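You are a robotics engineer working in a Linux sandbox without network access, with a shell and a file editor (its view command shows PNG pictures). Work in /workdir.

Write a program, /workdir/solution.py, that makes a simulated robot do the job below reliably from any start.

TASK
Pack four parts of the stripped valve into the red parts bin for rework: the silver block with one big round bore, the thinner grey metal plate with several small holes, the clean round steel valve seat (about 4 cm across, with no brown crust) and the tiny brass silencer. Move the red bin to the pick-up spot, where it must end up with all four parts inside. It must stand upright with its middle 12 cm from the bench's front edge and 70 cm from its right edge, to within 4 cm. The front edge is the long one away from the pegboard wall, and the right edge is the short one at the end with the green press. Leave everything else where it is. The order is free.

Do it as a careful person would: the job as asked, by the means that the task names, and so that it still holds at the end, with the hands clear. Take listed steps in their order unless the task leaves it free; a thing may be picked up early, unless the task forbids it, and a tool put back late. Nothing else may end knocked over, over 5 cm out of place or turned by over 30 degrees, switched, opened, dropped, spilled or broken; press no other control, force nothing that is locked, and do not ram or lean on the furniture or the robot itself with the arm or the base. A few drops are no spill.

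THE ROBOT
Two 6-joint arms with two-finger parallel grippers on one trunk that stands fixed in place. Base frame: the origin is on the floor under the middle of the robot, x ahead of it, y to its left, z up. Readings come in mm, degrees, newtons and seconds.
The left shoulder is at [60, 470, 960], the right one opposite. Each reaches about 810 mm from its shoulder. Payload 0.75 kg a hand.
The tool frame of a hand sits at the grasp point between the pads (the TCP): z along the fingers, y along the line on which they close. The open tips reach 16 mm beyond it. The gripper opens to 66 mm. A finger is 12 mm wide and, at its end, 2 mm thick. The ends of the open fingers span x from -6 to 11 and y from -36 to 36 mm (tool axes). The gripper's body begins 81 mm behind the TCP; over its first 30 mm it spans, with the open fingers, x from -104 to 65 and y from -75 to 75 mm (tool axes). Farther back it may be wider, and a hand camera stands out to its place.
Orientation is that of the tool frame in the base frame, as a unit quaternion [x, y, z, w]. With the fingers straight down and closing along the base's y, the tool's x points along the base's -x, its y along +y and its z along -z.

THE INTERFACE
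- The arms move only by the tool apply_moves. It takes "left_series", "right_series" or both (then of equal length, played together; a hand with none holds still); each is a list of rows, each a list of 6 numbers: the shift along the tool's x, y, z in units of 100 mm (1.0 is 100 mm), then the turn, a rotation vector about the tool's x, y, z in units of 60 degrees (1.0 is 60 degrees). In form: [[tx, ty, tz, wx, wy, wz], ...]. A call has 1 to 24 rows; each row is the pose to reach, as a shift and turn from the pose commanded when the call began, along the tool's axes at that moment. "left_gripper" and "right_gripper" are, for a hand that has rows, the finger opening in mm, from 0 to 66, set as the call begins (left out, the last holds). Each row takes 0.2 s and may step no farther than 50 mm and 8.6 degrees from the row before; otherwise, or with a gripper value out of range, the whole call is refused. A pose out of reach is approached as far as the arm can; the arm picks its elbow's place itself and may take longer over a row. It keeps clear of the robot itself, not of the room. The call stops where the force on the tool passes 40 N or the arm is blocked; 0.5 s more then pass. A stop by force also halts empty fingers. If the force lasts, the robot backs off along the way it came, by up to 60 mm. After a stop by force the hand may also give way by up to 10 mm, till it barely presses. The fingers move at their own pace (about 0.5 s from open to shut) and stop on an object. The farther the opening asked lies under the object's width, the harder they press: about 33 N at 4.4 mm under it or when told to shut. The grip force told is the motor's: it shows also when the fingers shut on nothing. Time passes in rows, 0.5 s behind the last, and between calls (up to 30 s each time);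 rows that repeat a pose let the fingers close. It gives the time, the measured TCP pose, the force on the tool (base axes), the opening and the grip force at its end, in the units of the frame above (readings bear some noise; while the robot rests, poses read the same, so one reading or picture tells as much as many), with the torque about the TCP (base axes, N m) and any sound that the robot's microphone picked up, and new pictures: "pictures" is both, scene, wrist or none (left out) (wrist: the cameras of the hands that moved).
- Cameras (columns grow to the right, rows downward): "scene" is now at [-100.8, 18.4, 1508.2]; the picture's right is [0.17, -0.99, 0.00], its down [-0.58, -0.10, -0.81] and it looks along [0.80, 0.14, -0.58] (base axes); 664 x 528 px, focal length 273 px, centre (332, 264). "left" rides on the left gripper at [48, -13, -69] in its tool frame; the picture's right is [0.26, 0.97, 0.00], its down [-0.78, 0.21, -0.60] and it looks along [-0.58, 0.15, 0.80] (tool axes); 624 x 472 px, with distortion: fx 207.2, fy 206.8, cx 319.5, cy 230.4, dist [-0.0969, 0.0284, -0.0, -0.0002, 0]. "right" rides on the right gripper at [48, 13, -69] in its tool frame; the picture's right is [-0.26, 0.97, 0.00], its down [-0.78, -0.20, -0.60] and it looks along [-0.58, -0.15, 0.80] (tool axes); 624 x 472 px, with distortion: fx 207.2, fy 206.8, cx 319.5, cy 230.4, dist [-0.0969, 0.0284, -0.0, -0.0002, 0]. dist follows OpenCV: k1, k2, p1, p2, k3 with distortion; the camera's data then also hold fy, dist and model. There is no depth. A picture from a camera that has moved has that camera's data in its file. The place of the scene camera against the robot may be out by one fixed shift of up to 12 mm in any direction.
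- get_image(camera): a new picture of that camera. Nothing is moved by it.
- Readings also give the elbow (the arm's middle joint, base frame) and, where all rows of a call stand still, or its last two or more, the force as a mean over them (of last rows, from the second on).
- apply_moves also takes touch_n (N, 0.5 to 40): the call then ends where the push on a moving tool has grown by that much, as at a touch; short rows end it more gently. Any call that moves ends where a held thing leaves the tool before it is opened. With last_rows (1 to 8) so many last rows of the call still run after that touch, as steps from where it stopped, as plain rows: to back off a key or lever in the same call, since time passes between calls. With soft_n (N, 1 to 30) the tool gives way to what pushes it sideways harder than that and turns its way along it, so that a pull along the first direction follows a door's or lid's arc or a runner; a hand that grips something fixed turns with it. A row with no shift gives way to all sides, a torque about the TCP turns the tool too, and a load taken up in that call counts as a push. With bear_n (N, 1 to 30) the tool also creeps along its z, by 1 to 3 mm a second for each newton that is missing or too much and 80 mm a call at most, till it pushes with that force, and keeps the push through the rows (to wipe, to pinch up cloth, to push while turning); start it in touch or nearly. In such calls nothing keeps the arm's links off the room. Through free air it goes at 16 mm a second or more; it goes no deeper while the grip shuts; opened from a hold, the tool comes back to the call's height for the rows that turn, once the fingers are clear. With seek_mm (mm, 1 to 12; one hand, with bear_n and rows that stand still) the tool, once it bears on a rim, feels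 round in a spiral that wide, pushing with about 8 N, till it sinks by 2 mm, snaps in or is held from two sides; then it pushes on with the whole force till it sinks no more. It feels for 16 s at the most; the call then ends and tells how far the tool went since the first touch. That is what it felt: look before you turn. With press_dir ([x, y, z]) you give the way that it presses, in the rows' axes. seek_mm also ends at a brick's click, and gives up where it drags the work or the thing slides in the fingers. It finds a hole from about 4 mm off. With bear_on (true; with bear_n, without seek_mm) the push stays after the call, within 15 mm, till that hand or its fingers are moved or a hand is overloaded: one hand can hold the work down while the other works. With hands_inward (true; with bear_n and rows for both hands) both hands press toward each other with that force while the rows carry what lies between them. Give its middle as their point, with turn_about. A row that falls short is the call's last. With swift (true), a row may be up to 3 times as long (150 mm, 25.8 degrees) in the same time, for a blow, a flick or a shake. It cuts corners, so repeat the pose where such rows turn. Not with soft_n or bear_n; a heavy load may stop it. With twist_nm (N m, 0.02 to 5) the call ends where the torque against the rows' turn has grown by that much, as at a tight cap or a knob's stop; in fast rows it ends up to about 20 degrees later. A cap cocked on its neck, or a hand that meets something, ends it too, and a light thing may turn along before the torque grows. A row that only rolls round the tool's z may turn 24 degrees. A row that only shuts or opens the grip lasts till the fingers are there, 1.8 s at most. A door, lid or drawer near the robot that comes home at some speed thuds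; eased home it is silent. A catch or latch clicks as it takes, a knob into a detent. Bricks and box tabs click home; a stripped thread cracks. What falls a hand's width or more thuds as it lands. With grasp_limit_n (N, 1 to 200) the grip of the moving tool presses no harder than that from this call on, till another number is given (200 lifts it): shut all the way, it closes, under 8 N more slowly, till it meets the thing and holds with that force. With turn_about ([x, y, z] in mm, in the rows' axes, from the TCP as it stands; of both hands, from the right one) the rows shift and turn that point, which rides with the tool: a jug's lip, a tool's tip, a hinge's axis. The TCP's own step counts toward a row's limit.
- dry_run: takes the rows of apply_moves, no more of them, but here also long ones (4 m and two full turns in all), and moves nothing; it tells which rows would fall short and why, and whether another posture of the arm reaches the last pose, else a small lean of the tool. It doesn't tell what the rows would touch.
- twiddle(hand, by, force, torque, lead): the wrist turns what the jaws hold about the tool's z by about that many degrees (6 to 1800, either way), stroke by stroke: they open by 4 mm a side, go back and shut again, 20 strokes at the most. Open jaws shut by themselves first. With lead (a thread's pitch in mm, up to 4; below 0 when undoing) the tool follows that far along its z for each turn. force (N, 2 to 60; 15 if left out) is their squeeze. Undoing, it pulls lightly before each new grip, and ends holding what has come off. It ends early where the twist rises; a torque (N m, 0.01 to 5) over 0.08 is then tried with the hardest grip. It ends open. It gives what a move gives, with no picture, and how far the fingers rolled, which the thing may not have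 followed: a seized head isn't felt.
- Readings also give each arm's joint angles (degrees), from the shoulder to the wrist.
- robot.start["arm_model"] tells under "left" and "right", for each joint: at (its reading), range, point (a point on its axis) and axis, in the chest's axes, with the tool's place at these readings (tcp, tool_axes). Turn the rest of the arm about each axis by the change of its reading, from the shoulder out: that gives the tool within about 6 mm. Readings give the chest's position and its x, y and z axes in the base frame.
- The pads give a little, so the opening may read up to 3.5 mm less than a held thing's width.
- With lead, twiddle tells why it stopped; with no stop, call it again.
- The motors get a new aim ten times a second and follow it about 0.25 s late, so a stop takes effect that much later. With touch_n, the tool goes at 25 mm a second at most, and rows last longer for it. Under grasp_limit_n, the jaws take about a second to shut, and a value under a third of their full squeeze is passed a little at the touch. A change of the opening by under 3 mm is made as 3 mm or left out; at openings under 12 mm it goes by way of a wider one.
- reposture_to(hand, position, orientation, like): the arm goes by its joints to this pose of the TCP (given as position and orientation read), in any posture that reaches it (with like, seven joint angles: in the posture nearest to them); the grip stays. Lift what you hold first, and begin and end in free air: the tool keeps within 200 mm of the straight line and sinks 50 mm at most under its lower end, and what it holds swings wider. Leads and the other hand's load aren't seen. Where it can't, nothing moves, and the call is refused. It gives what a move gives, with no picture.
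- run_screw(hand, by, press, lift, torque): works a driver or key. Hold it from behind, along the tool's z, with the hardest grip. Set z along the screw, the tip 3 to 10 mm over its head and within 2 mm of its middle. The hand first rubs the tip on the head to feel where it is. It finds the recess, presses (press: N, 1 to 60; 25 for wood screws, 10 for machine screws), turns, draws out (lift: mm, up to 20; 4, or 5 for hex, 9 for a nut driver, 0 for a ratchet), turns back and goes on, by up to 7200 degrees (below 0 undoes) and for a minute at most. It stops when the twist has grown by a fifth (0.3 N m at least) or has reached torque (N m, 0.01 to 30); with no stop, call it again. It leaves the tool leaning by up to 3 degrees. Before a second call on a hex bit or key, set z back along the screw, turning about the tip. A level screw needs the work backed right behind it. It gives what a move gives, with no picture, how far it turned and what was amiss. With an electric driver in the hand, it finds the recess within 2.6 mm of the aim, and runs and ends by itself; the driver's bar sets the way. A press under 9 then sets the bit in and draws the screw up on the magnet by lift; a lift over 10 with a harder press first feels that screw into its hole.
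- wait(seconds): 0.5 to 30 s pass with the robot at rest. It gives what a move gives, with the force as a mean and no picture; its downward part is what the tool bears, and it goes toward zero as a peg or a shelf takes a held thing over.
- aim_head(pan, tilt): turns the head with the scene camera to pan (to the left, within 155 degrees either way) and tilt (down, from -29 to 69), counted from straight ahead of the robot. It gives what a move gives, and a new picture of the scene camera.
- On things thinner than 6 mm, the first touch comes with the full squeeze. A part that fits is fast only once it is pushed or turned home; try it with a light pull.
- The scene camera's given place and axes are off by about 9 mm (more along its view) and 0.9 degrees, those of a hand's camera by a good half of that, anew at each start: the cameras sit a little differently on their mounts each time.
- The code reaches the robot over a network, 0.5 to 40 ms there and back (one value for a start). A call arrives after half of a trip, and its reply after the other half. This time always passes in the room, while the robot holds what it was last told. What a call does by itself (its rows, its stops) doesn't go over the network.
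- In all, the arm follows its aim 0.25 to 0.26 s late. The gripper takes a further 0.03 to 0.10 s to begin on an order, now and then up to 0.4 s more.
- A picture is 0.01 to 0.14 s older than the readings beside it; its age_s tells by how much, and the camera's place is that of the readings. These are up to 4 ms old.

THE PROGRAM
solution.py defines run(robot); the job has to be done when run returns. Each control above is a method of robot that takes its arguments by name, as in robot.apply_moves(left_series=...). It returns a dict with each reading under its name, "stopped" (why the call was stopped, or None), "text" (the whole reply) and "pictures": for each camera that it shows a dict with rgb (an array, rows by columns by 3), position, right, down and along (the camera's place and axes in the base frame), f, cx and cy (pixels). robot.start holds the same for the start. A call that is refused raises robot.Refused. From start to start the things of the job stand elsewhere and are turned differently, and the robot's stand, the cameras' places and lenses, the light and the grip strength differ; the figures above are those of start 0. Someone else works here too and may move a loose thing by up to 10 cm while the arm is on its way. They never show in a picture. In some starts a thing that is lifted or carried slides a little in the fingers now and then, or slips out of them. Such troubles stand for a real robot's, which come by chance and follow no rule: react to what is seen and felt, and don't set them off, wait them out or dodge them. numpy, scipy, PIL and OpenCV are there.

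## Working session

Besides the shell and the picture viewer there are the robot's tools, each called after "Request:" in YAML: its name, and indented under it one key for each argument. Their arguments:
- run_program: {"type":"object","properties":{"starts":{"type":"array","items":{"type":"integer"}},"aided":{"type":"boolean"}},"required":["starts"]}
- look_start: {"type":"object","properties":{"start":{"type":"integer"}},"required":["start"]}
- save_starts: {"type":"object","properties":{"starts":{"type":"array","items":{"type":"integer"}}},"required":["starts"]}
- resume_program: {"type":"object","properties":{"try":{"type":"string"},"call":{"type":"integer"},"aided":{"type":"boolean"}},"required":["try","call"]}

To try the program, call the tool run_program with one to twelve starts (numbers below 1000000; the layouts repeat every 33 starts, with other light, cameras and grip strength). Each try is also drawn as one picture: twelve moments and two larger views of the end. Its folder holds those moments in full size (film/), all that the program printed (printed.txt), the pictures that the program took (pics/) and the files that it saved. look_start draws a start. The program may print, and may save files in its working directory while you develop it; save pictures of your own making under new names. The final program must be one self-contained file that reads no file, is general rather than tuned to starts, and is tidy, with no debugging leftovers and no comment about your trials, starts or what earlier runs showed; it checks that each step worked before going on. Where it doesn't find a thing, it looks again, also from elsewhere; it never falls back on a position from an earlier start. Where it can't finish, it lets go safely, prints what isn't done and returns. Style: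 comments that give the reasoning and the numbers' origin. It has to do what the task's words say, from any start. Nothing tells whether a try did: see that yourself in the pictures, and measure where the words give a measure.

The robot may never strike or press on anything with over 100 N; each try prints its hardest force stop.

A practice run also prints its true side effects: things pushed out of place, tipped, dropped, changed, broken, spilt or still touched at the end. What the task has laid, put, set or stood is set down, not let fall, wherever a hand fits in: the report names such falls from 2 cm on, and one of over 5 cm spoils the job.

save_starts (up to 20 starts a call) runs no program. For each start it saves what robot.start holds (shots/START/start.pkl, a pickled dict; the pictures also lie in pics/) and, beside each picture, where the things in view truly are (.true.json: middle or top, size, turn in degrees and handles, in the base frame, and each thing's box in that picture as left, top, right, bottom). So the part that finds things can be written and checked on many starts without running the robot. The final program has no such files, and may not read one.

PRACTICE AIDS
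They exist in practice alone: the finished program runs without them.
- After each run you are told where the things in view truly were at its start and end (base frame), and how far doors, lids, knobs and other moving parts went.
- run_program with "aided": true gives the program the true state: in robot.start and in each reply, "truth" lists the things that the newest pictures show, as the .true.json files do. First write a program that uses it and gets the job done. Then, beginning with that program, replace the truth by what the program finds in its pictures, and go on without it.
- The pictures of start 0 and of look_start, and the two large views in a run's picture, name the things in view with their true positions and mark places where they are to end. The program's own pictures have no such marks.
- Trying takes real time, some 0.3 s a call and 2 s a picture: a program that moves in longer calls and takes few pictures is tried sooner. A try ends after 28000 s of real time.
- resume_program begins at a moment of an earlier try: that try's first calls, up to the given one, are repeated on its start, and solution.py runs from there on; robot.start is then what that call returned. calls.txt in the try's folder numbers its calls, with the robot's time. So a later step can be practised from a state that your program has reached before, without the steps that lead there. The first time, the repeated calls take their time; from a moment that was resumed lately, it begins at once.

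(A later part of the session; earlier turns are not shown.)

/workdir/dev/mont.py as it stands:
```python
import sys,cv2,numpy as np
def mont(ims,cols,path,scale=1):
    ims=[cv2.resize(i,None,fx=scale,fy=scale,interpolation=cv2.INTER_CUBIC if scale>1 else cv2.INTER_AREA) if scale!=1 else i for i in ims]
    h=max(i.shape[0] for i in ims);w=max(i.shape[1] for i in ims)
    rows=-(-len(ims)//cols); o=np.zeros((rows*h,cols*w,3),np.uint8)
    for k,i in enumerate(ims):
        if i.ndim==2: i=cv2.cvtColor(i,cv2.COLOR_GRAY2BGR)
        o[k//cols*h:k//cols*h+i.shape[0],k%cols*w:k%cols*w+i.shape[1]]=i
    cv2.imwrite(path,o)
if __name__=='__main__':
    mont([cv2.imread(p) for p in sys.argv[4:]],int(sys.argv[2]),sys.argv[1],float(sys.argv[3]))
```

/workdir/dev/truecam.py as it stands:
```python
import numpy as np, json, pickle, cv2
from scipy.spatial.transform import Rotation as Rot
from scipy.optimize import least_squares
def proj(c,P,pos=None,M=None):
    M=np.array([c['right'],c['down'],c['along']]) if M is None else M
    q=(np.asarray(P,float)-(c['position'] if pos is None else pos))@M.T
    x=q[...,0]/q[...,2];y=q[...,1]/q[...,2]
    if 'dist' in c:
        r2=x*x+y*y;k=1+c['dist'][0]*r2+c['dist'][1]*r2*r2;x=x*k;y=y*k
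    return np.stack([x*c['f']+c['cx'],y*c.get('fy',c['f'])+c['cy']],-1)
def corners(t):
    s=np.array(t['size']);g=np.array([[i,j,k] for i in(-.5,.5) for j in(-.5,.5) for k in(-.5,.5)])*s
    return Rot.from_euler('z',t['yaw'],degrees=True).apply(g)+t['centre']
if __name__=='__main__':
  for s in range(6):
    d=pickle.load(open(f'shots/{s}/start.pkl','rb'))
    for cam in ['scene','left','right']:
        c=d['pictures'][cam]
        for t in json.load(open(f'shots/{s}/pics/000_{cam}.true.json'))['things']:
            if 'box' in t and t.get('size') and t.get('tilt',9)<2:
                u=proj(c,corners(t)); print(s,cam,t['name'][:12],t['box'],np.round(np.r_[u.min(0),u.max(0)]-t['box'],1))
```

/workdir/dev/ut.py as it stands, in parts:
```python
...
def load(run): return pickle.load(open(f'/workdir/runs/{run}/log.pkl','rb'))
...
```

```bash
cd /workdir && ls -la . dev v runs | head -150
```

```text
.:
total 44
drwxr-xr-x  8 agent agent 4096 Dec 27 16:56 .
drwxr-xr-x 22 root  root  4096 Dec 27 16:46 ..
drwxr-xr-x  2 agent agent 4096 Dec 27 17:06 dev
drwxr-xr-x  2 agent agent 4096 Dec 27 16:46 pics
drwxr-xr-x 15 agent agent 4096 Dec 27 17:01 runs
drwxr-xr-x 35 agent agent 4096 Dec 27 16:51 shots
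-rw-r--r--  1 agent agent 3517 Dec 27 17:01 solution.py
drwxr-xr-x  3 agent agent 4096 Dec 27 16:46 start0
-rw-r--r--  1 agent agent  680 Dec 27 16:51 tools_list.py
drwxr-xr-x  2 agent agent 4096 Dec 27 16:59 v

dev:
total 80
drwxr-xr-x 2 agent agent 4096 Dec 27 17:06 .
drwxr-xr-x 8 agent agent 4096 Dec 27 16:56 ..
-rw-r--r-- 1 agent agent  991 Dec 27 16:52 e1.py
-rw-r--r-- 1 agent agent 1062 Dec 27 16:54 e2.py
-rw-r--r-- 1 agent agent 1634 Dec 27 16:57 e3.py
-rw-r--r-- 1 agent agent 1769 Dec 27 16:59 e4.py
-rw-r--r-- 1 agent agent 1508 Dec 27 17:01 e5.py
-rw-r--r-- 1 agent agent 1151 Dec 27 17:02 kin.py
-rw-r--r-- 1 agent agent 2009 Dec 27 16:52 lib0.py
-rw-r--r-- 1 agent agent  642 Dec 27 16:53 mont.py
-rw-r--r-- 1 agent agent 3547 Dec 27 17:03 p_cam.py
-rw-r--r-- 1 agent agent 3039 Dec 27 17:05 t_bin.py
-rw-r--r-- 1 agent agent 2712 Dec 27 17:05 t_bin2.py
-rw-r--r-- 1 agent agent 1552 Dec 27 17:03 t_cal.py
-rw-r--r-- 1 agent agent 1998 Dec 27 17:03 t_cal2.py
-rw-r--r-- 1 agent agent  782 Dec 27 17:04 t_seg.py
-rw-r--r-- 1 agent agent  653 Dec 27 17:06 t_tip.py
-rw-r--r-- 1 agent agent 2558 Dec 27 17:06 t_tip2.py
-rw-r--r-- 1 agent agent 1141 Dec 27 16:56 truecam.py
-rw-r--r-- 1 agent agent  848 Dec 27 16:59 ut.py

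runs:
total 60
drwxr-xr-x 15 agent agent 4096 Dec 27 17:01 .
drwxr-xr-x  8 agent agent 4096 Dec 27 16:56 ..
drwxr-xr-x  4 agent agent 4096 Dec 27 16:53 003_start0
drwxr-xr-x  4 agent agent 4096 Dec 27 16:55 004_start2
drwxr-xr-x  4 agent agent 4096 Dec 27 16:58 005_start0
drwxr-xr-x  4 agent agent 4096 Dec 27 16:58 005_start1
drwxr-xr-x  4 agent agent 4096 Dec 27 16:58 005_start10
drwxr-xr-x  4 agent agent 4096 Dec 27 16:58 005_start3
drwxr-xr-x  4 agent agent 4096 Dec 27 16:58 005_start6
drwxr-xr-x  4 agent agent 4096 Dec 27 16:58 005_start7
drwxr-xr-x  4 agent agent 4096 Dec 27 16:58 005_start8
drwxr-xr-x  4 agent agent 4096 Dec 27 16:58 005_start9
drwxr-xr-x  4 agent agent 4096 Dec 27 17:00 006_start0
drwxr-xr-x  4 agent agent 4096 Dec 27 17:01 007_start29
drwxr-xr-x  4 agent agent 4096 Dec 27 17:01 007_start3

v:
total 9604
drwxr-xr-x 2 agent agent    4096 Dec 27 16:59 .
drwxr-xr-x 8 agent agent    4096 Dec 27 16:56 ..
-rw-r--r-- 1 agent agent  467395 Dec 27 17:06 a.png
-rw-r--r-- 1 agent agent 1009700 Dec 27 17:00 b.png
-rw-r--r-- 1 agent agent 2359222 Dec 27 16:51 m0.png
-rw-r--r-- 1 agent agent 2487823 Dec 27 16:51 m1.png
-rw-r--r-- 1 agent agent 2340508 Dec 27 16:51 m2.png
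-rw-r--r-- 1 agent agent 1148201 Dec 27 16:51 z0.png
```

```bash
cd /workdir/dev && cat lib0.py ut.py kin.py p_cam.py
```

```text
import numpy as np, pickle, cv2, time
from scipy.spatial.transform import Rotation as Rot
LOG=[]
def unit(v): v=np.asarray(v,float); return v/np.linalg.norm(v)
def down(yaw=0,lean=0,lean_dir=None):
    """tool pose: fingers down, camera looks along yaw"""
    R=Rot.from_euler('z',yaw,degrees=True).as_matrix()@np.diag([-1.,1,-1])
    d=np.radians(yaw if lean_dir is None else lean_dir)
    return Rot.from_rotvec(np.radians(lean)*np.array([np.sin(d),-np.cos(d),0])).as_matrix()@R
class B:
    def __init__(s,robot): s.r=robot; s.last=robot.start; s.log('start',robot.start)
    def log(s,tag,rep,**kw):
        LOG.append((tag,dict(rep),kw)); s.last=rep
        return rep
    def pose(s,h): return np.array(s.last[h+'_position']),Rot.from_quat(s.last[h+'_orientation']).as_matrix()
    def rows(s,h,p,R,step=40,n=None):
        p0,R0=s.pose(h); t=R0.T@(np.array(p)-p0); w=Rot.from_matrix(R0.T@R).as_rotvec(degrees=True)
        n=n or int(max(1,np.ceil(np.linalg.norm(t)/step),np.ceil(np.linalg.norm(w)/8)))
        return [list(np.r_[t/100,w/60]*(i+1)/n) for i in range(n)]
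    def go(s,h,p,R,grip=None,pictures='none',step=40,tag='go',hold=0,**kw):
        for k in range(4):
            rows=s.rows(h,p,R,step); more=len(rows)+hold>24
            a={h+'_series':rows[:24] if more else rows+[rows[-1]]*hold}
            if grip is not None: a[h+'_gripper']=grip
            rep=s.log(tag,s.r.apply_moves(pictures='none' if more else pictures,**a,**kw),hand=h,p=np.array(p),R=R)
            if not more: break
        p1,R1=s.pose(h)
        print(tag,h,'t',rep['t'],'aim',np.round(p,1),'err',np.round(p1-p,1),'rot',np.round(Rot.from_matrix(R1@R.T).as_rotvec(degrees=True),1),'F',rep[h+'_force'],'w',rep[h+'_grip_width'],rep['stopped'])
        return rep
    def head(s,pan,tilt,tag='head'): return s.log(tag,s.r.aim_head(pan=pan,tilt=tilt))
    def img(s,c,tag='img'):
        rep=s.r.get_image(camera=c); LOG.append((tag,dict(rep),{})); return rep
    def save(s): pickle.dump(LOG,open('log.pkl','wb'))
import pickle,cv2,numpy as np,sys,json,glob
from mont import mont
from truecam import proj,corners
from scipy.spatial.transform import Rotation as Rot
def load(run): return pickle.load(open(f'/workdir/runs/{run}/log.pkl','rb'))
def truth0(s):
    th={}
    for c in ['scene','left','right']:
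        for t in json.load(open(f'/workdir/shots/{s%33}/pics/000_{c}.true.json'))['things']:
            if t['name']=='dispensing valve body' and t['name'] in th and th[t['name']]['centre'][0]<t['centre'][0]: continue
            th[t['name']+('_top' if 'top' in t else '')]=t
    return th
def ortho(c,x0,x1,y0,y1,res,z=880):
    X,Y=np.meshgrid(np.arange(x1,x0,-res),np.arange(y1,y0,-res),indexing='ij')
    u=proj(c,np.dstack([X,Y,np.full_like(X,z,dtype=float)])).astype('f4')
    return cv2.remap(c['rgb'][...,::-1],u[...,0],u[...,1],cv2.INTER_CUBIC)
import numpy as np
from scipy.spatial.transform import Rotation as Rot
SH={'left':np.array([60,470,960.]),'right':np.array([60,-470,960.])}
SG={'left':np.array([-1,1,1,-1,1,-1]),'right':np.ones(6)}
def Rz(a): return Rot.from_euler('z',a,degrees=True).as_matrix()
def Ry(a): return Rot.from_euler('y',a,degrees=True).as_matrix()
def fk(h,q):
    a,s,e,r,p,w=q; R=Rz(a)@Ry(s+e)@Rz(r)@Ry(p)@Rz(w)
    return SH[h]+Rz(a)@(Ry(s)@[60,0,300]+Ry(s+e)@[0,0,300])+199.7*R[:,2],R
def ik(h,P,R):
    c=P-199.7*R[:,2]-SH[h]; a=np.degrees(np.arctan2(c[1],c[0])); d=np.linalg.norm(c); u=np.hypot(60,300)
    el=np.degrees(np.arctan2(np.hypot(*c[:2]),c[2]))
    s=el-np.degrees(np.arccos((u*u+d*d-300**2)/(2*u*d)))-11.31
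    e=180-np.degrees(np.arccos((u*u+300**2-d*d)/(2*u*300)))+11.31
    r,p,w=Rot.from_matrix((Rz(a)@Ry(s+e)).T@R).as_euler('ZYZ',degrees=True)
    return np.array([a,s,e,r,p,w])
def qread(h,r): return np.delete(r[h+'_joint angles'],2)*SG[h]
def jac(h,q):
    p,R=fk(h,q);J=[]
    for i in range(6):
        p1,R1=fk(h,q+np.eye(6)[i]*1e-3); J.append(np.r_[(p1-p)/1000,Rot.from_matrix(R1@R.T).as_rotvec()]/np.radians(1e-3))
    return np.array(J).T
import cv2
import numpy as np
from scipy import ndimage, optimize
from scipy.spatial.transform import Rotation

BENCH_Z = 880.0

def turn(rotvec):
    return Rotation.from_rotvec(np.asarray(rotvec, float), degrees=True).as_matrix()

def heading(deg):
    return np.array([np.cos(np.radians(deg)), np.sin(np.radians(deg)), 0.0])

class View:
    def __init__(self, picture):
        self.rgb = picture["rgb"].astype(np.float32)
        self.pos = np.array(picture["position"], float)
        self.axes = Rotation.from_matrix(np.c_[picture["right"], picture["down"], picture["along"]]).as_matrix()
        self.focal = np.array([picture["f"], picture.get("fy", picture["f"])])
        self.centre = np.array([picture["cx"], picture["cy"]])
        self.k = np.array(picture.get("dist", [0, 0]))[:2]
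        self.log = np.log(self.rgb + 12.0)
        self.grey = self.log.mean(2)

    def moved(self, shift, rotvec):
        other = object.__new__(View)
        other.__dict__.update(self.__dict__)
        other.pos = self.pos + self.axes @ shift
        other.axes = self.axes @ turn(rotvec)
        return other

    def project(self, points):
        q = (np.asarray(points, float) - self.pos) @ self.axes
        xy = q[..., :2] / np.maximum(q[..., 2:], 1e-3)
        r2 = (xy ** 2).sum(-1, keepdims=True)
        return xy * (1 + self.k[0] * r2 + self.k[1] * r2 ** 2) * self.focal + self.centre - 0.5

    def rays(self, pixels):
        seen = (np.asarray(pixels, float) + 0.5 - self.centre) / self.focal
        xy = seen
        for _ in range(8):
            r2 = (xy ** 2).sum(-1, keepdims=True)
            xy = seen / (1 + self.k[0] * r2 + self.k[1] * r2 ** 2)
        return np.concatenate([xy, np.ones_like(xy[..., :1])], -1) @ self.axes.T

    def on_level(self, pixels, z=BENCH_Z):
        d = self.rays(pixels)
        return self.pos + d * (z - self.pos[2]) / d[..., 2:]

    def sample(self, image, pixels):
        uv = np.clip(pixels, -1e4, 1e4).astype(np.float32)
        flat = uv.reshape(-1, uv.shape[-2], 2) if uv.ndim > 1 else uv.reshape(1,1,2)
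        out = cv2.remap(image, flat[..., 0], flat[..., 1], cv2.INTER_LINEAR, borderValue=(np.nan,) * 4)
        return out.reshape(uv.shape[:-1] + image.shape[2:])

def steps(view, a, b, across, offsets, n=70):
    pts = np.linspace(a, b, n)[:, None] + offsets[None, :, None] * across
    px = view.project(pts)
    return px, view.sample(view.grey, px)

def find_edge(view, a, b, inward, lo, hi, cap, swing, gap=4):
    """Strongest straight brightening toward `inward`, lo..hi mm from the line a-b."""
    offs = np.arange(lo - swing - gap, hi + swing + gap + 1.0)
    px, g = steps(view, a, b, inward, offs)
    rise = np.nan_to_num(np.roll(g, -gap, 1) - np.roll(g, gap, 1))
    vote = np.tanh(rise / cap)
    rows = np.arange(len(g)); cols = np.arange(swing + gap, len(offs) - swing - gap)
    slant = np.rint(np.arange(-swing, swing + 1)[:, None] * np.linspace(-1, 1, len(g))).astype(int)
    score = vote[rows[None, :, None], cols[None, None, :] + slant[:, :, None]].mean(1)
    i, j = np.unravel_index(score.argmax(), score.shape)
    found = []
    for r in rows:
        c = cols[j] + slant[i, r]
        w = np.diff(g[r, c - gap:c + gap + 1])
        if np.isfinite(w).all() and w.sum() > cap * .5:
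            w = np.maximum(w, 0) ** 2
            found.append((w @ (px[r, c - gap:c + gap] + px[r, c - gap + 1:c + gap + 1])) / (2 * w.sum()))
    return a + inward * offs[cols[j] + slant[i, 0]], b + inward * offs[cols[j] + slant[i, -1]], np.array(found), score[i, j]
```

```bash
cd /workdir/dev && cat t_cal.py t_bin.py t_tip2.py truecam.py mont.py e3.py
```

```text
from ut import *
from p_cam import *
import time
np.set_printoptions(precision=2,suppress=True,linewidth=170)
X,Y=np.eye(3)[:2]
def edges(v):
    a,b,low,s1=find_edge(v,np.array([0,550,880.]),np.array([0,-850,880.]),X,130,400,.3,60)
    a,b,top,s2=find_edge(v,a,b,X,10,40,.06,6)
    c=b+(b-a)/np.linalg.norm(b-a)*0
    p,q,right,s3=find_edge(v,c+[5,0,0],c+[450,0,0],Y,-450,100,.2,25,gap=8)
    return low,top,right,(s1,s2,s3),(a,b,p,q)
for s in [0,1,3,6,7,8,9,10]:
    L=load(f'005_start{s}'); bx,by,_=truth0(s)['workbench top_top']['top']
    V=[View(r['pictures']['scene']) for t,r,k in L if t=='head']
    t0=time.time();E=[edges(v) for v in V]
    if s<2:
      for e in E: print([len(x) for x in e[:3]],np.array(e[3]),np.array([e[4][0][0]-bx+330,e[4][1][0]-bx+330,e[4][2][1]-by+1050,e[4][3][1]-by+1050]))
    def res(x,truth=False):
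        o=[];n=heading(x[7]);m=heading(x[7]+90)
        for i,(v,e) in enumerate(zip(V,E)):
            w=v.moved(x[:3],x[3:6])
            if len(e[0]): o.append(w.on_level(e[0],880-x[9])@n-x[6])
            if len(e[1]): o.append(w.on_level(e[1])@n-x[6])
            if i<3 and abs(e[4][2][1]-by+1050)<80: o.append((w.on_level(e[2])@m-x[8])/2)
        o.append(x[:3]/9)
        if truth: o.append(np.array([x[6]-bx+330,x[7]*10,x[8]-by+1050])*30)
        return np.concatenate(o)
    x0=np.r_[np.zeros(6),bx-330,0,by-1050,35]
    for tr in(False,True):
        r=optimize.least_squares(res,x0,loss='cauchy',f_scale=.7,args=(tr,))
        print(s,tr,r.x-x0,'med',np.median(np.abs(r.fun)).round(2),round(r.cost,1))
from ut import *
from p_cam import *
np.set_printoptions(precision=2,suppress=True,linewidth=170)
CAL={0:[2.5,0,-23,-.58,.26,-.26],1:[6.3,2.1,-1.3,.5,-.28,.66],3:[-.7,4,-13.5,-.3,0.02,-.18],6:[-6.2,-4,-16.5,-.35,-.05,-.3],7:[6.5,6.8,3,.44,-.85,-.38],8:[4.3,-1.2,5,.28,-.38,.28],9:[-5.6,-6.3,2.4,.52,.36,-.4],10:[-1.8,10.6,18,.58,-.45,.16]}
def box(x0,x1,y0,y1,z0,z1): return np.array([[x,y,z] for x in(x0,x1) for y in(y0,y1) for z in(z0,z1)],float)
def solids(w,l,h,hf,t=3):
    return [box(-w,w,-l,l,0,hf),box(-w,-w+t,-l,l,0,h),box(w-t,w,-l,l,0,h),box(-w,w,l-t,l,0,h)]
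def sil(v,S,pose,step=4):
    R=turn([0,0,pose[3]]); W=[s@R.T+pose[:3] for s in S]
    flat=lambda P:(P[:,:2]-v.pos[:2])*((v.pos[2]-880)/(v.pos[2]-P[:,2:]))
    H=[w[cv2.convexHull(flat(w).astype('f4'),returnPoints=False)[:,0]] for w in W]
    out=[];T=[]
    for h in H:
        for a,b in zip(h,np.roll(h,-1,0)):
            fa,fb=flat(np.array([a,b]));L=np.linalg.norm(fb-fa);n=int(L/step)
            if n<1: continue
            P=a+(b-a)*((np.arange(n)+.5)/n)[:,None];nn=np.array([fb[1]-fa[1],fa[0]-fb[0]])/L
            for p,f in zip(P,flat(P)+nn*1.0):
                if all(cv2.pointPolygonTest(flat(o).astype('f4'),tuple(f),False)<0 for o in H): out.append(p);T.append([*nn,0])
    return np.array(out),np.array(T)
def red(v):
    c=v.rgb; return np.clip((c[...,0]-c[...,1])/(c[...,0]+c[...,1]+25),0,1).astype('f4')
def meas(v,P,N,rng=4):
    u=v.project(P);tang=v.project(P+np.cross(N,[0,0,1])*.5)-u; n=v.project(P+N*.5)-u
    tang/=np.linalg.norm(tang,axis=1,keepdims=True);n-=tang*(n*tang).sum(1,keepdims=True);n/=np.linalg.norm(n,axis=1,keepdims=True)
    o=np.arange(-rng,rng+.1,.5);px=u[:,None]+o[None,:,None]*n[:,None]
    g=v.sample(v.rgb[...,1].copy(),px);r=v.sample(red(v),px)
    w=np.maximum(np.diff(g,axis=1),0)**2;ok=(r[:,0]>.25)&(r[:,-1]<.12)&(g[:,-1]-g[:,0]>40)
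    e=(w*(o[1:]-.25)).sum(1)/(w.sum(1)+1e-9)
    return ok,u+e[:,None]*n,n
if __name__=='__main__':
  for s in CAL:
    L=load(f'005_start{s}'); t=truth0(s)['rework bin']
    V=[View(r['pictures']['scene']).moved(CAL[s][:3],CAL[s][3:]) for tg,r,k in L if tg=='head'][3:7]
    T=[x for x in [r for tg,r,k in L if tg=='head'][6]['truth'] if x['name']=='rework bin' and 'centre' in x][0]
    x=np.array([*T['centre'][:2],T['yaw'],60.5,84,80,42.]);x0=x.copy()
    for it in range(4):
        D=[]
        for v in V:
            pose=np.r_[x[:2],880,x[2]];P,N=sil(v,solids(*x[3:]),pose);ok,e,n=meas(v,P,N)
            loc=(P-pose[:3])@turn([0,0,x[2]]);D.append((v,loc[ok],e[ok],n[ok]))
        xo=x.copy()
        def res(x):
            o=[]
            for v,loc,e,n in D:
                q=loc*[x[3]/xo[3],x[4]/xo[4],1];q[:,2]=np.interp(loc[:,2],[0,xo[6],xo[5]],[0,x[6],x[5]])
                o.append(((v.project(q@turn([0,0,x[2]]).T+[x[0],x[1],880])-e)*n).sum(1))
            return np.concatenate(o+[(x[3:]-x0[3:])*.05])
        r=optimize.least_squares(res,x,loss='soft_l1',f_scale=.3);x=r.x
    print(s,T['yaw'],'err',x[:3]-x0[:3],'dims',x[3:],np.median(abs(r.fun)).round(2))
from ut import *
from p_cam import *
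np.set_printoptions(precision=2,suppress=True,linewidth=170)
def toolview(r,h):
    v=View(r['pictures'][h]);p=np.array(r[h+'_position']);R=Rot.from_quat(r[h+'_orientation']).as_matrix()
    v.pos=R.T@(v.pos-p);v.axes=R.T@v.axes;return v,r[h+'_grip_width']
def poly(d,w,s):
    t,a,b,c,e=d
    # -x inner edge, end edge, +x outer edge
    return np.array([[-t-a*25,s*(w/2+e*25),-9],[-t,s*w/2,16],[t,s*w/2,16],[t,s*(w/2+1.5),16],[t+b*25,s*(w/2+1.5+c*25),-9]])
def pts(d,w):
    P=[];T=[];S=[]
    for s in(-1,1):
        q=poly(d,w,s)
        for i,n in((0,10),(1,7),(3,10)):
            f=np.linspace(.1,.9,n)[:,None];P.append(q[i]+(q[i+1]-q[i])*f);T.append(np.tile(q[i+1]-q[i],(n,1))*s)
    return np.vstack(P),np.vstack(T)
def nrm(v,P,T):
    u=v.project(P);t=v.project(P+T*.01)-u;t/=np.linalg.norm(t,axis=1,keepdims=True);return u,np.c_[t[:,1],-t[:,0]]
data=[]
L=load('004_start2')
for h in['left','right']: data.append([toolview(r,h) for t,r,k in L if h in r.get('pictures',{}) and t=='go'][:5])
for s in [0,1,3,6,7,8,9,10]:
    L=load(f'005_start{s}')
    for h in['left','right']: data.append([toolview(r,h) for t,r,k in L if h in r.get('pictures',{}) and t!='start'][:3])
d=np.array([5.5,.25,.4,.4,0]);X=np.zeros((len(data),6))
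sg=1
for k,vs in enumerate(data):
    P,T=pts(d,66);G=np.stack(np.meshgrid(*[np.arange(-14,14.1,1.)]*3),-1).reshape(-1,3);sc=0
    for v,w in vs[:3]:
        P,T=pts(d,w);u,n=nrm(v,P,T);U=v.project(P[None]-(G@v.axes.T)[:,None])
        sc=sc+np.nan_to_num(np.tanh(v.sample(v.grey,U+n*2.5)-v.sample(v.grey,U-n*2.5))).mean(1)
    if k==0: print(sc.max(),sc.min()); sg=1 if sc.max()>-sc.min() else -1
    X[k,:3]=G[(sc*sg).argmax()]
for it in range(6):
    D=[]
    for vs,x in zip(data,X):
        for v,w in vs:
            P,T=pts(d,w);u,n=nrm(v.moved(x[:3],x[3:]),P,T);n=n*sg;o=np.arange(-4,4.1,.5);g=v.sample(v.rgb[...,1].copy(),u[:,None]+o[None,:,None]*n[:,None])
            wt=np.maximum(np.diff(g,axis=1),0)**2;e=(wt*(o[1:]-.25)).sum(1)/(wt.sum(1)+1e-9);D.append((g[:,-1]-g[:,0]>50,u+e[:,None]*n,n))
    def res(z):
        o=[];i=0
        for vs,x in zip(data,z[5:].reshape(-1,6)):
            for v,w in vs:
                ok,e,n=D[i];i+=1;o.append(((v.moved(x[:3],x[3:]).project(pts(z[:5],w)[0])-e)*n).sum(1)[ok])
            o.append(x/[4,4,6,.3,.3,.3]*.3)
        return np.concatenate(o)
    r=optimize.least_squares(res,np.r_[d,X.ravel()],loss='soft_l1',f_scale=.4,max_nfev=5);d=r.x[:5];X=r.x[5:].reshape(-1,6)
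print(sg,d,np.median(abs(r.fun)));print(X);print(X.mean(0))
import numpy as np, json, pickle, cv2
from scipy.spatial.transform import Rotation as Rot
from scipy.optimize import least_squares
def proj(c,P,pos=None,M=None):
    M=np.array([c['right'],c['down'],c['along']]) if M is None else M
    q=(np.asarray(P,float)-(c['position'] if pos is None else pos))@M.T
    x=q[...,0]/q[...,2];y=q[...,1]/q[...,2]
    if 'dist' in c:
        r2=x*x+y*y;k=1+c['dist'][0]*r2+c['dist'][1]*r2*r2;x=x*k;y=y*k
    return np.stack([x*c['f']+c['cx'],y*c.get('fy',c['f'])+c['cy']],-1)
def corners(t):
    s=np.array(t['size']);g=np.array([[i,j,k] for i in(-.5,.5) for j in(-.5,.5) for k in(-.5,.5)])*s
    return Rot.from_euler('z',t['yaw'],degrees=True).apply(g)+t['centre']
if __name__=='__main__':
  for s in range(6):
    d=pickle.load(open(f'shots/{s}/start.pkl','rb'))
    for cam in ['scene','left','right']:
        c=d['pictures'][cam]
        for t in json.load(open(f'shots/{s}/pics/000_{cam}.true.json'))['things']:
            if 'box' in t and t.get('size') and t.get('tilt',9)<2:
                u=proj(c,corners(t)); print(s,cam,t['name'][:12],t['box'],np.round(np.r_[u.min(0),u.max(0)]-t['box'],1))
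import sys,cv2,numpy as np
def mont(ims,cols,path,scale=1):
    ims=[cv2.resize(i,None,fx=scale,fy=scale,interpolation=cv2.INTER_CUBIC if scale>1 else cv2.INTER_AREA) if scale!=1 else i for i in ims]
    h=max(i.shape[0] for i in ims);w=max(i.shape[1] for i in ims)
    rows=-(-len(ims)//cols); o=np.zeros((rows*h,cols*w,3),np.uint8)
    for k,i in enumerate(ims):
        if i.ndim==2: i=cv2.cvtColor(i,cv2.COLOR_GRAY2BGR)
        o[k//cols*h:k//cols*h+i.shape[0],k%cols*w:k%cols*w+i.shape[1]]=i
    cv2.imwrite(path,o)
if __name__=='__main__':
    mont([cv2.imread(p) for p in sys.argv[4:]],int(sys.argv[2]),sys.argv[1],float(sys.argv[3]))
SH={'left':np.array([60,470,960.]),'right':np.array([60,-470,960.])}
def run(robot):
    import builtins
    b=B(robot); T={}
    def upd():
        for _,r,_ in LOG:
            for t in r.get('truth',[]):
                if 'centre' in t: T[t['name']]=t
    def over(h,xy,z):
        d=np.array(xy[:2])-SH[h][:2]; yaw=np.degrees(np.arctan2(d[1],d[0]))
        for lean in range(0,60,5):
            R=down(yaw,lean); p=np.r_[xy[:2],z]
            if np.linalg.norm(p-200*R[:,2]-SH[h])<585: break
        return p,R
    out=[]
    pr=builtins.print
    globals()['print']=lambda *a,**k: None
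    try:
        b.go('left',[200,680,1150],down(50))
        b.go('right',[250,-100,1150],down(50))
        for pan,tilt in [(-45,45),(-25,30),(-55,62)]: b.head(pan,tilt)
        b.go('right',[200,-680,1150],down(-50))
        for pan,tilt in [(30,40),(0,65),(-20,45),(10,45)]: b.head(pan,tilt)
        b.go('right',[400,-280,1100],down(20),pictures='wrist',hold=2)
        upd()
        s=T.get('brass silencer')
        if s:
            for z in [1060,1000]:
                b.go('right',*over('right',s['centre'],z),pictures='wrist',hold=2,tag='sil')
            pr('sil',s['centre'])
        b.go('right',*over('right',np.array(T['rework bin']['centre'])-[30,30,0],1070),pictures='wrist',hold=2,tag='bin')
        b.go('right',[200,-680,1150],down(-50))
        for n in ['manifold plate','cylinder block','valve seat']:
            for z in [1040,990]:
                b.go('left',*over('left',T[n]['centre'],z),pictures='wrist',hold=2,tag=n)
        b.go('left',[200,680,1150],down(50))
        b.head(120,-20)
    finally: b.save()
```

View /workdir/start0/pics/000_scene.png

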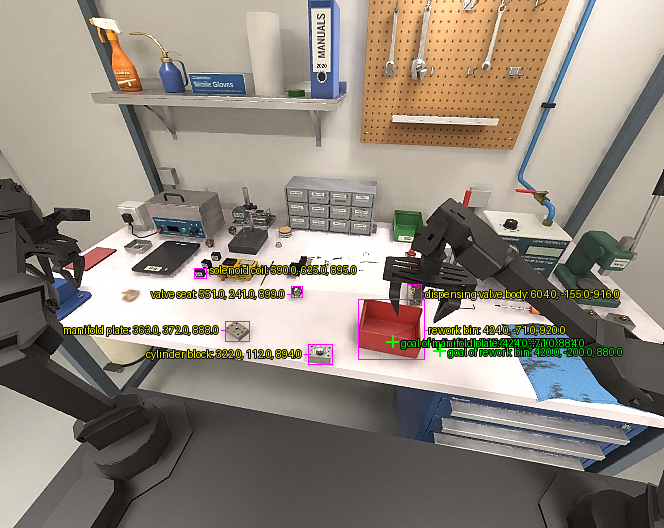

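```bash
cd /workdir/dev && cat > t_look.py <<'E'
from ut import *
L=load('005_start1'); ims=[]
for tag in ['sil','bin','manifold plate','cylinder block','valve seat']:
    rs=[r for t,r,k in L if t==tag and r.get('pictures')]
    for r in rs[-1:]:
        for c,p in r['pictures'].items(): ims.append(p['rgb'][...,::-1])
rs=[r for t,r,k in L if t=='sil' and r.get('pictures')]
ims.append(list(rs[0]['pictures'].values())[0]['rgb'][...,::-1])
mont(ims,3,'/workdir/v/a.png')
E
python t_look.py
```

```text
Traceback (most recent call last):
  File "/workdir/dev/t_look.py", line 8, in <module>
    ims.append(list(rs[0]['pictures'].values())[0]['rgb'][...,::-1])
                    ~~^^^
IndexError: list index out of range
```

View /workdir/v/a.png

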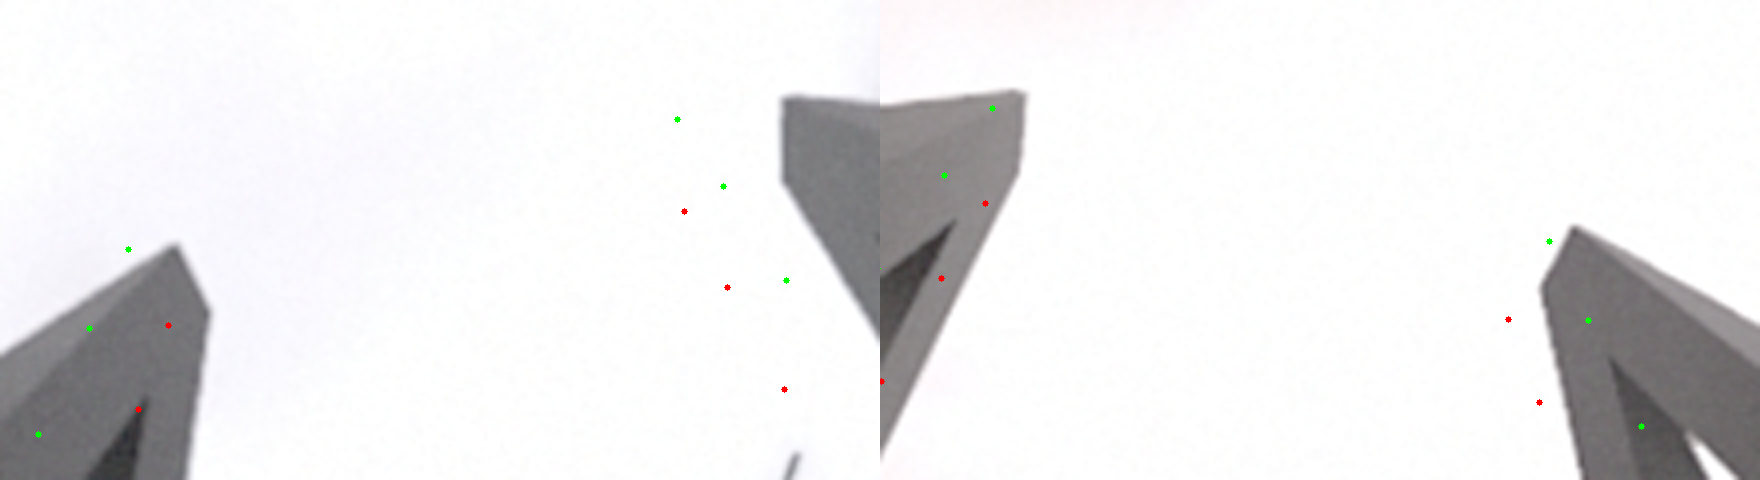

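```bash
cd /workdir/dev && sed -i 's/005_start1/005_start3/' t_look.py && python t_look.py
```

```text
Traceback (most recent call last):
  File "/workdir/dev/t_look.py", line 8, in <module>
    ims.append(list(rs[0]['pictures'].values())[0]['rgb'][...,::-1])
                    ~~^^^
IndexError: list index out of range
```

View /workdir/v/a.png

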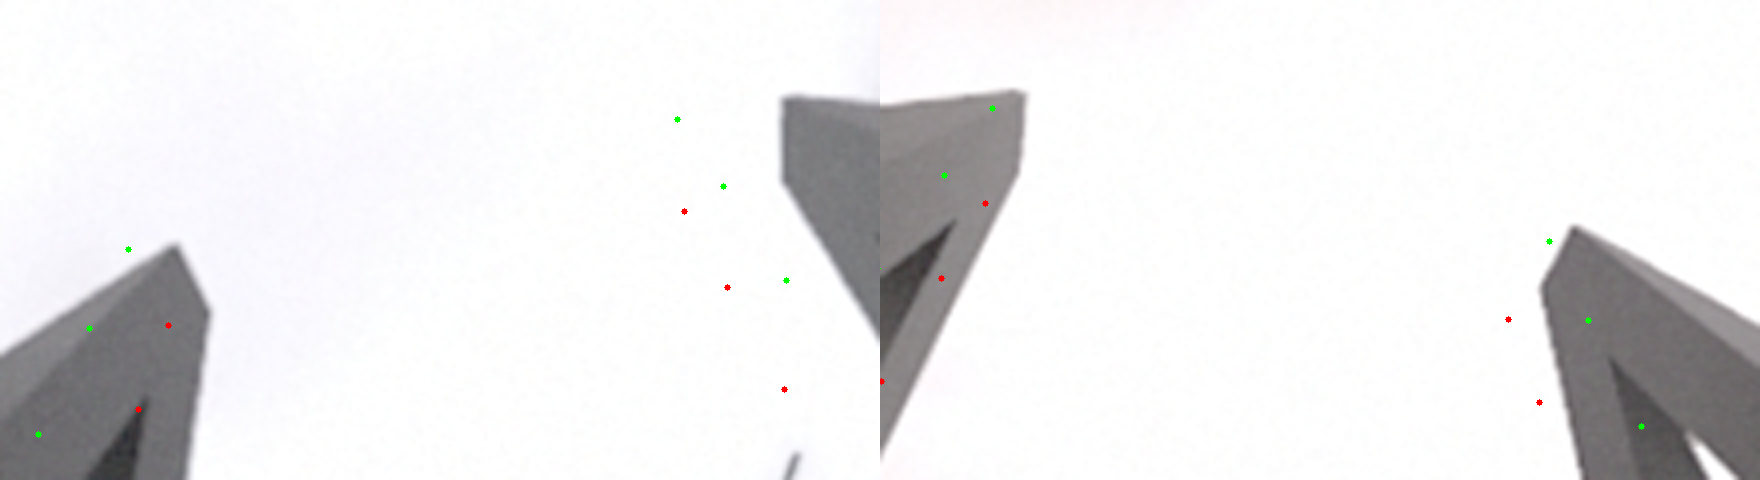

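```bash
cd /workdir/dev && python - <<'E'
from ut import *
for s in [0,1,3,6,7,8,9,10]:
    L=load(f'005_start{s}'); print(s,[t for t,r,k in L if r.get('pictures') and t!='head'])
E
sed -i 's/005_start3/005_start7/' t_look.py && python t_look.py
```

```text
0 ['start', 'go', 'bin', 'manifold plate', 'manifold plate', 'cylinder block', 'cylinder block', 'valve seat', 'valve seat']
1 ['start', 'go', 'bin', 'manifold plate', 'manifold plate', 'cylinder block', 'cylinder block', 'valve seat', 'valve seat']
3 ['start', 'go', 'bin', 'manifold plate', 'manifold plate', 'cylinder block', 'cylinder block', 'valve seat', 'valve seat']
6 ['start', 'go', 'sil', 'sil', 'bin', 'manifold plate', 'manifold plate', 'cylinder block', 'cylinder block', 'valve seat', 'valve seat']
7 ['start', 'go', 'bin', 'manifold plate', 'manifold plate', 'cylinder block', 'cylinder block', 'valve seat', 'valve seat']
8 ['start', 'go', 'bin', 'manifold plate', 'manifold plate', 'cylinder block', 'cylinder block', 'valve seat', 'valve seat']
9 ['start', 'go', 'bin', 'manifold plate', 'manifold plate', 'cylinder block', 'cylinder block', 'valve seat', 'valve seat']
10 ['start', 'go', 'sil', 'sil', 'bin', 'manifold plate', 'manifold plate', 'cylinder block', 'cylinder block', 'valve seat', 'valve seat']Traceback (most recent call last):
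  File "/workdir/dev/t_look.py", line 8, in <module>
    ims.append(list(rs[0]['pictures'].values())[0]['rgb'][...,::-1])
                    ~~^^^
IndexError: list index out of range
```

```bash
cd /workdir/dev && sed -i 's/005_start7/005_start6/' t_look.py && python t_look.py
```

```text
(no output)
```

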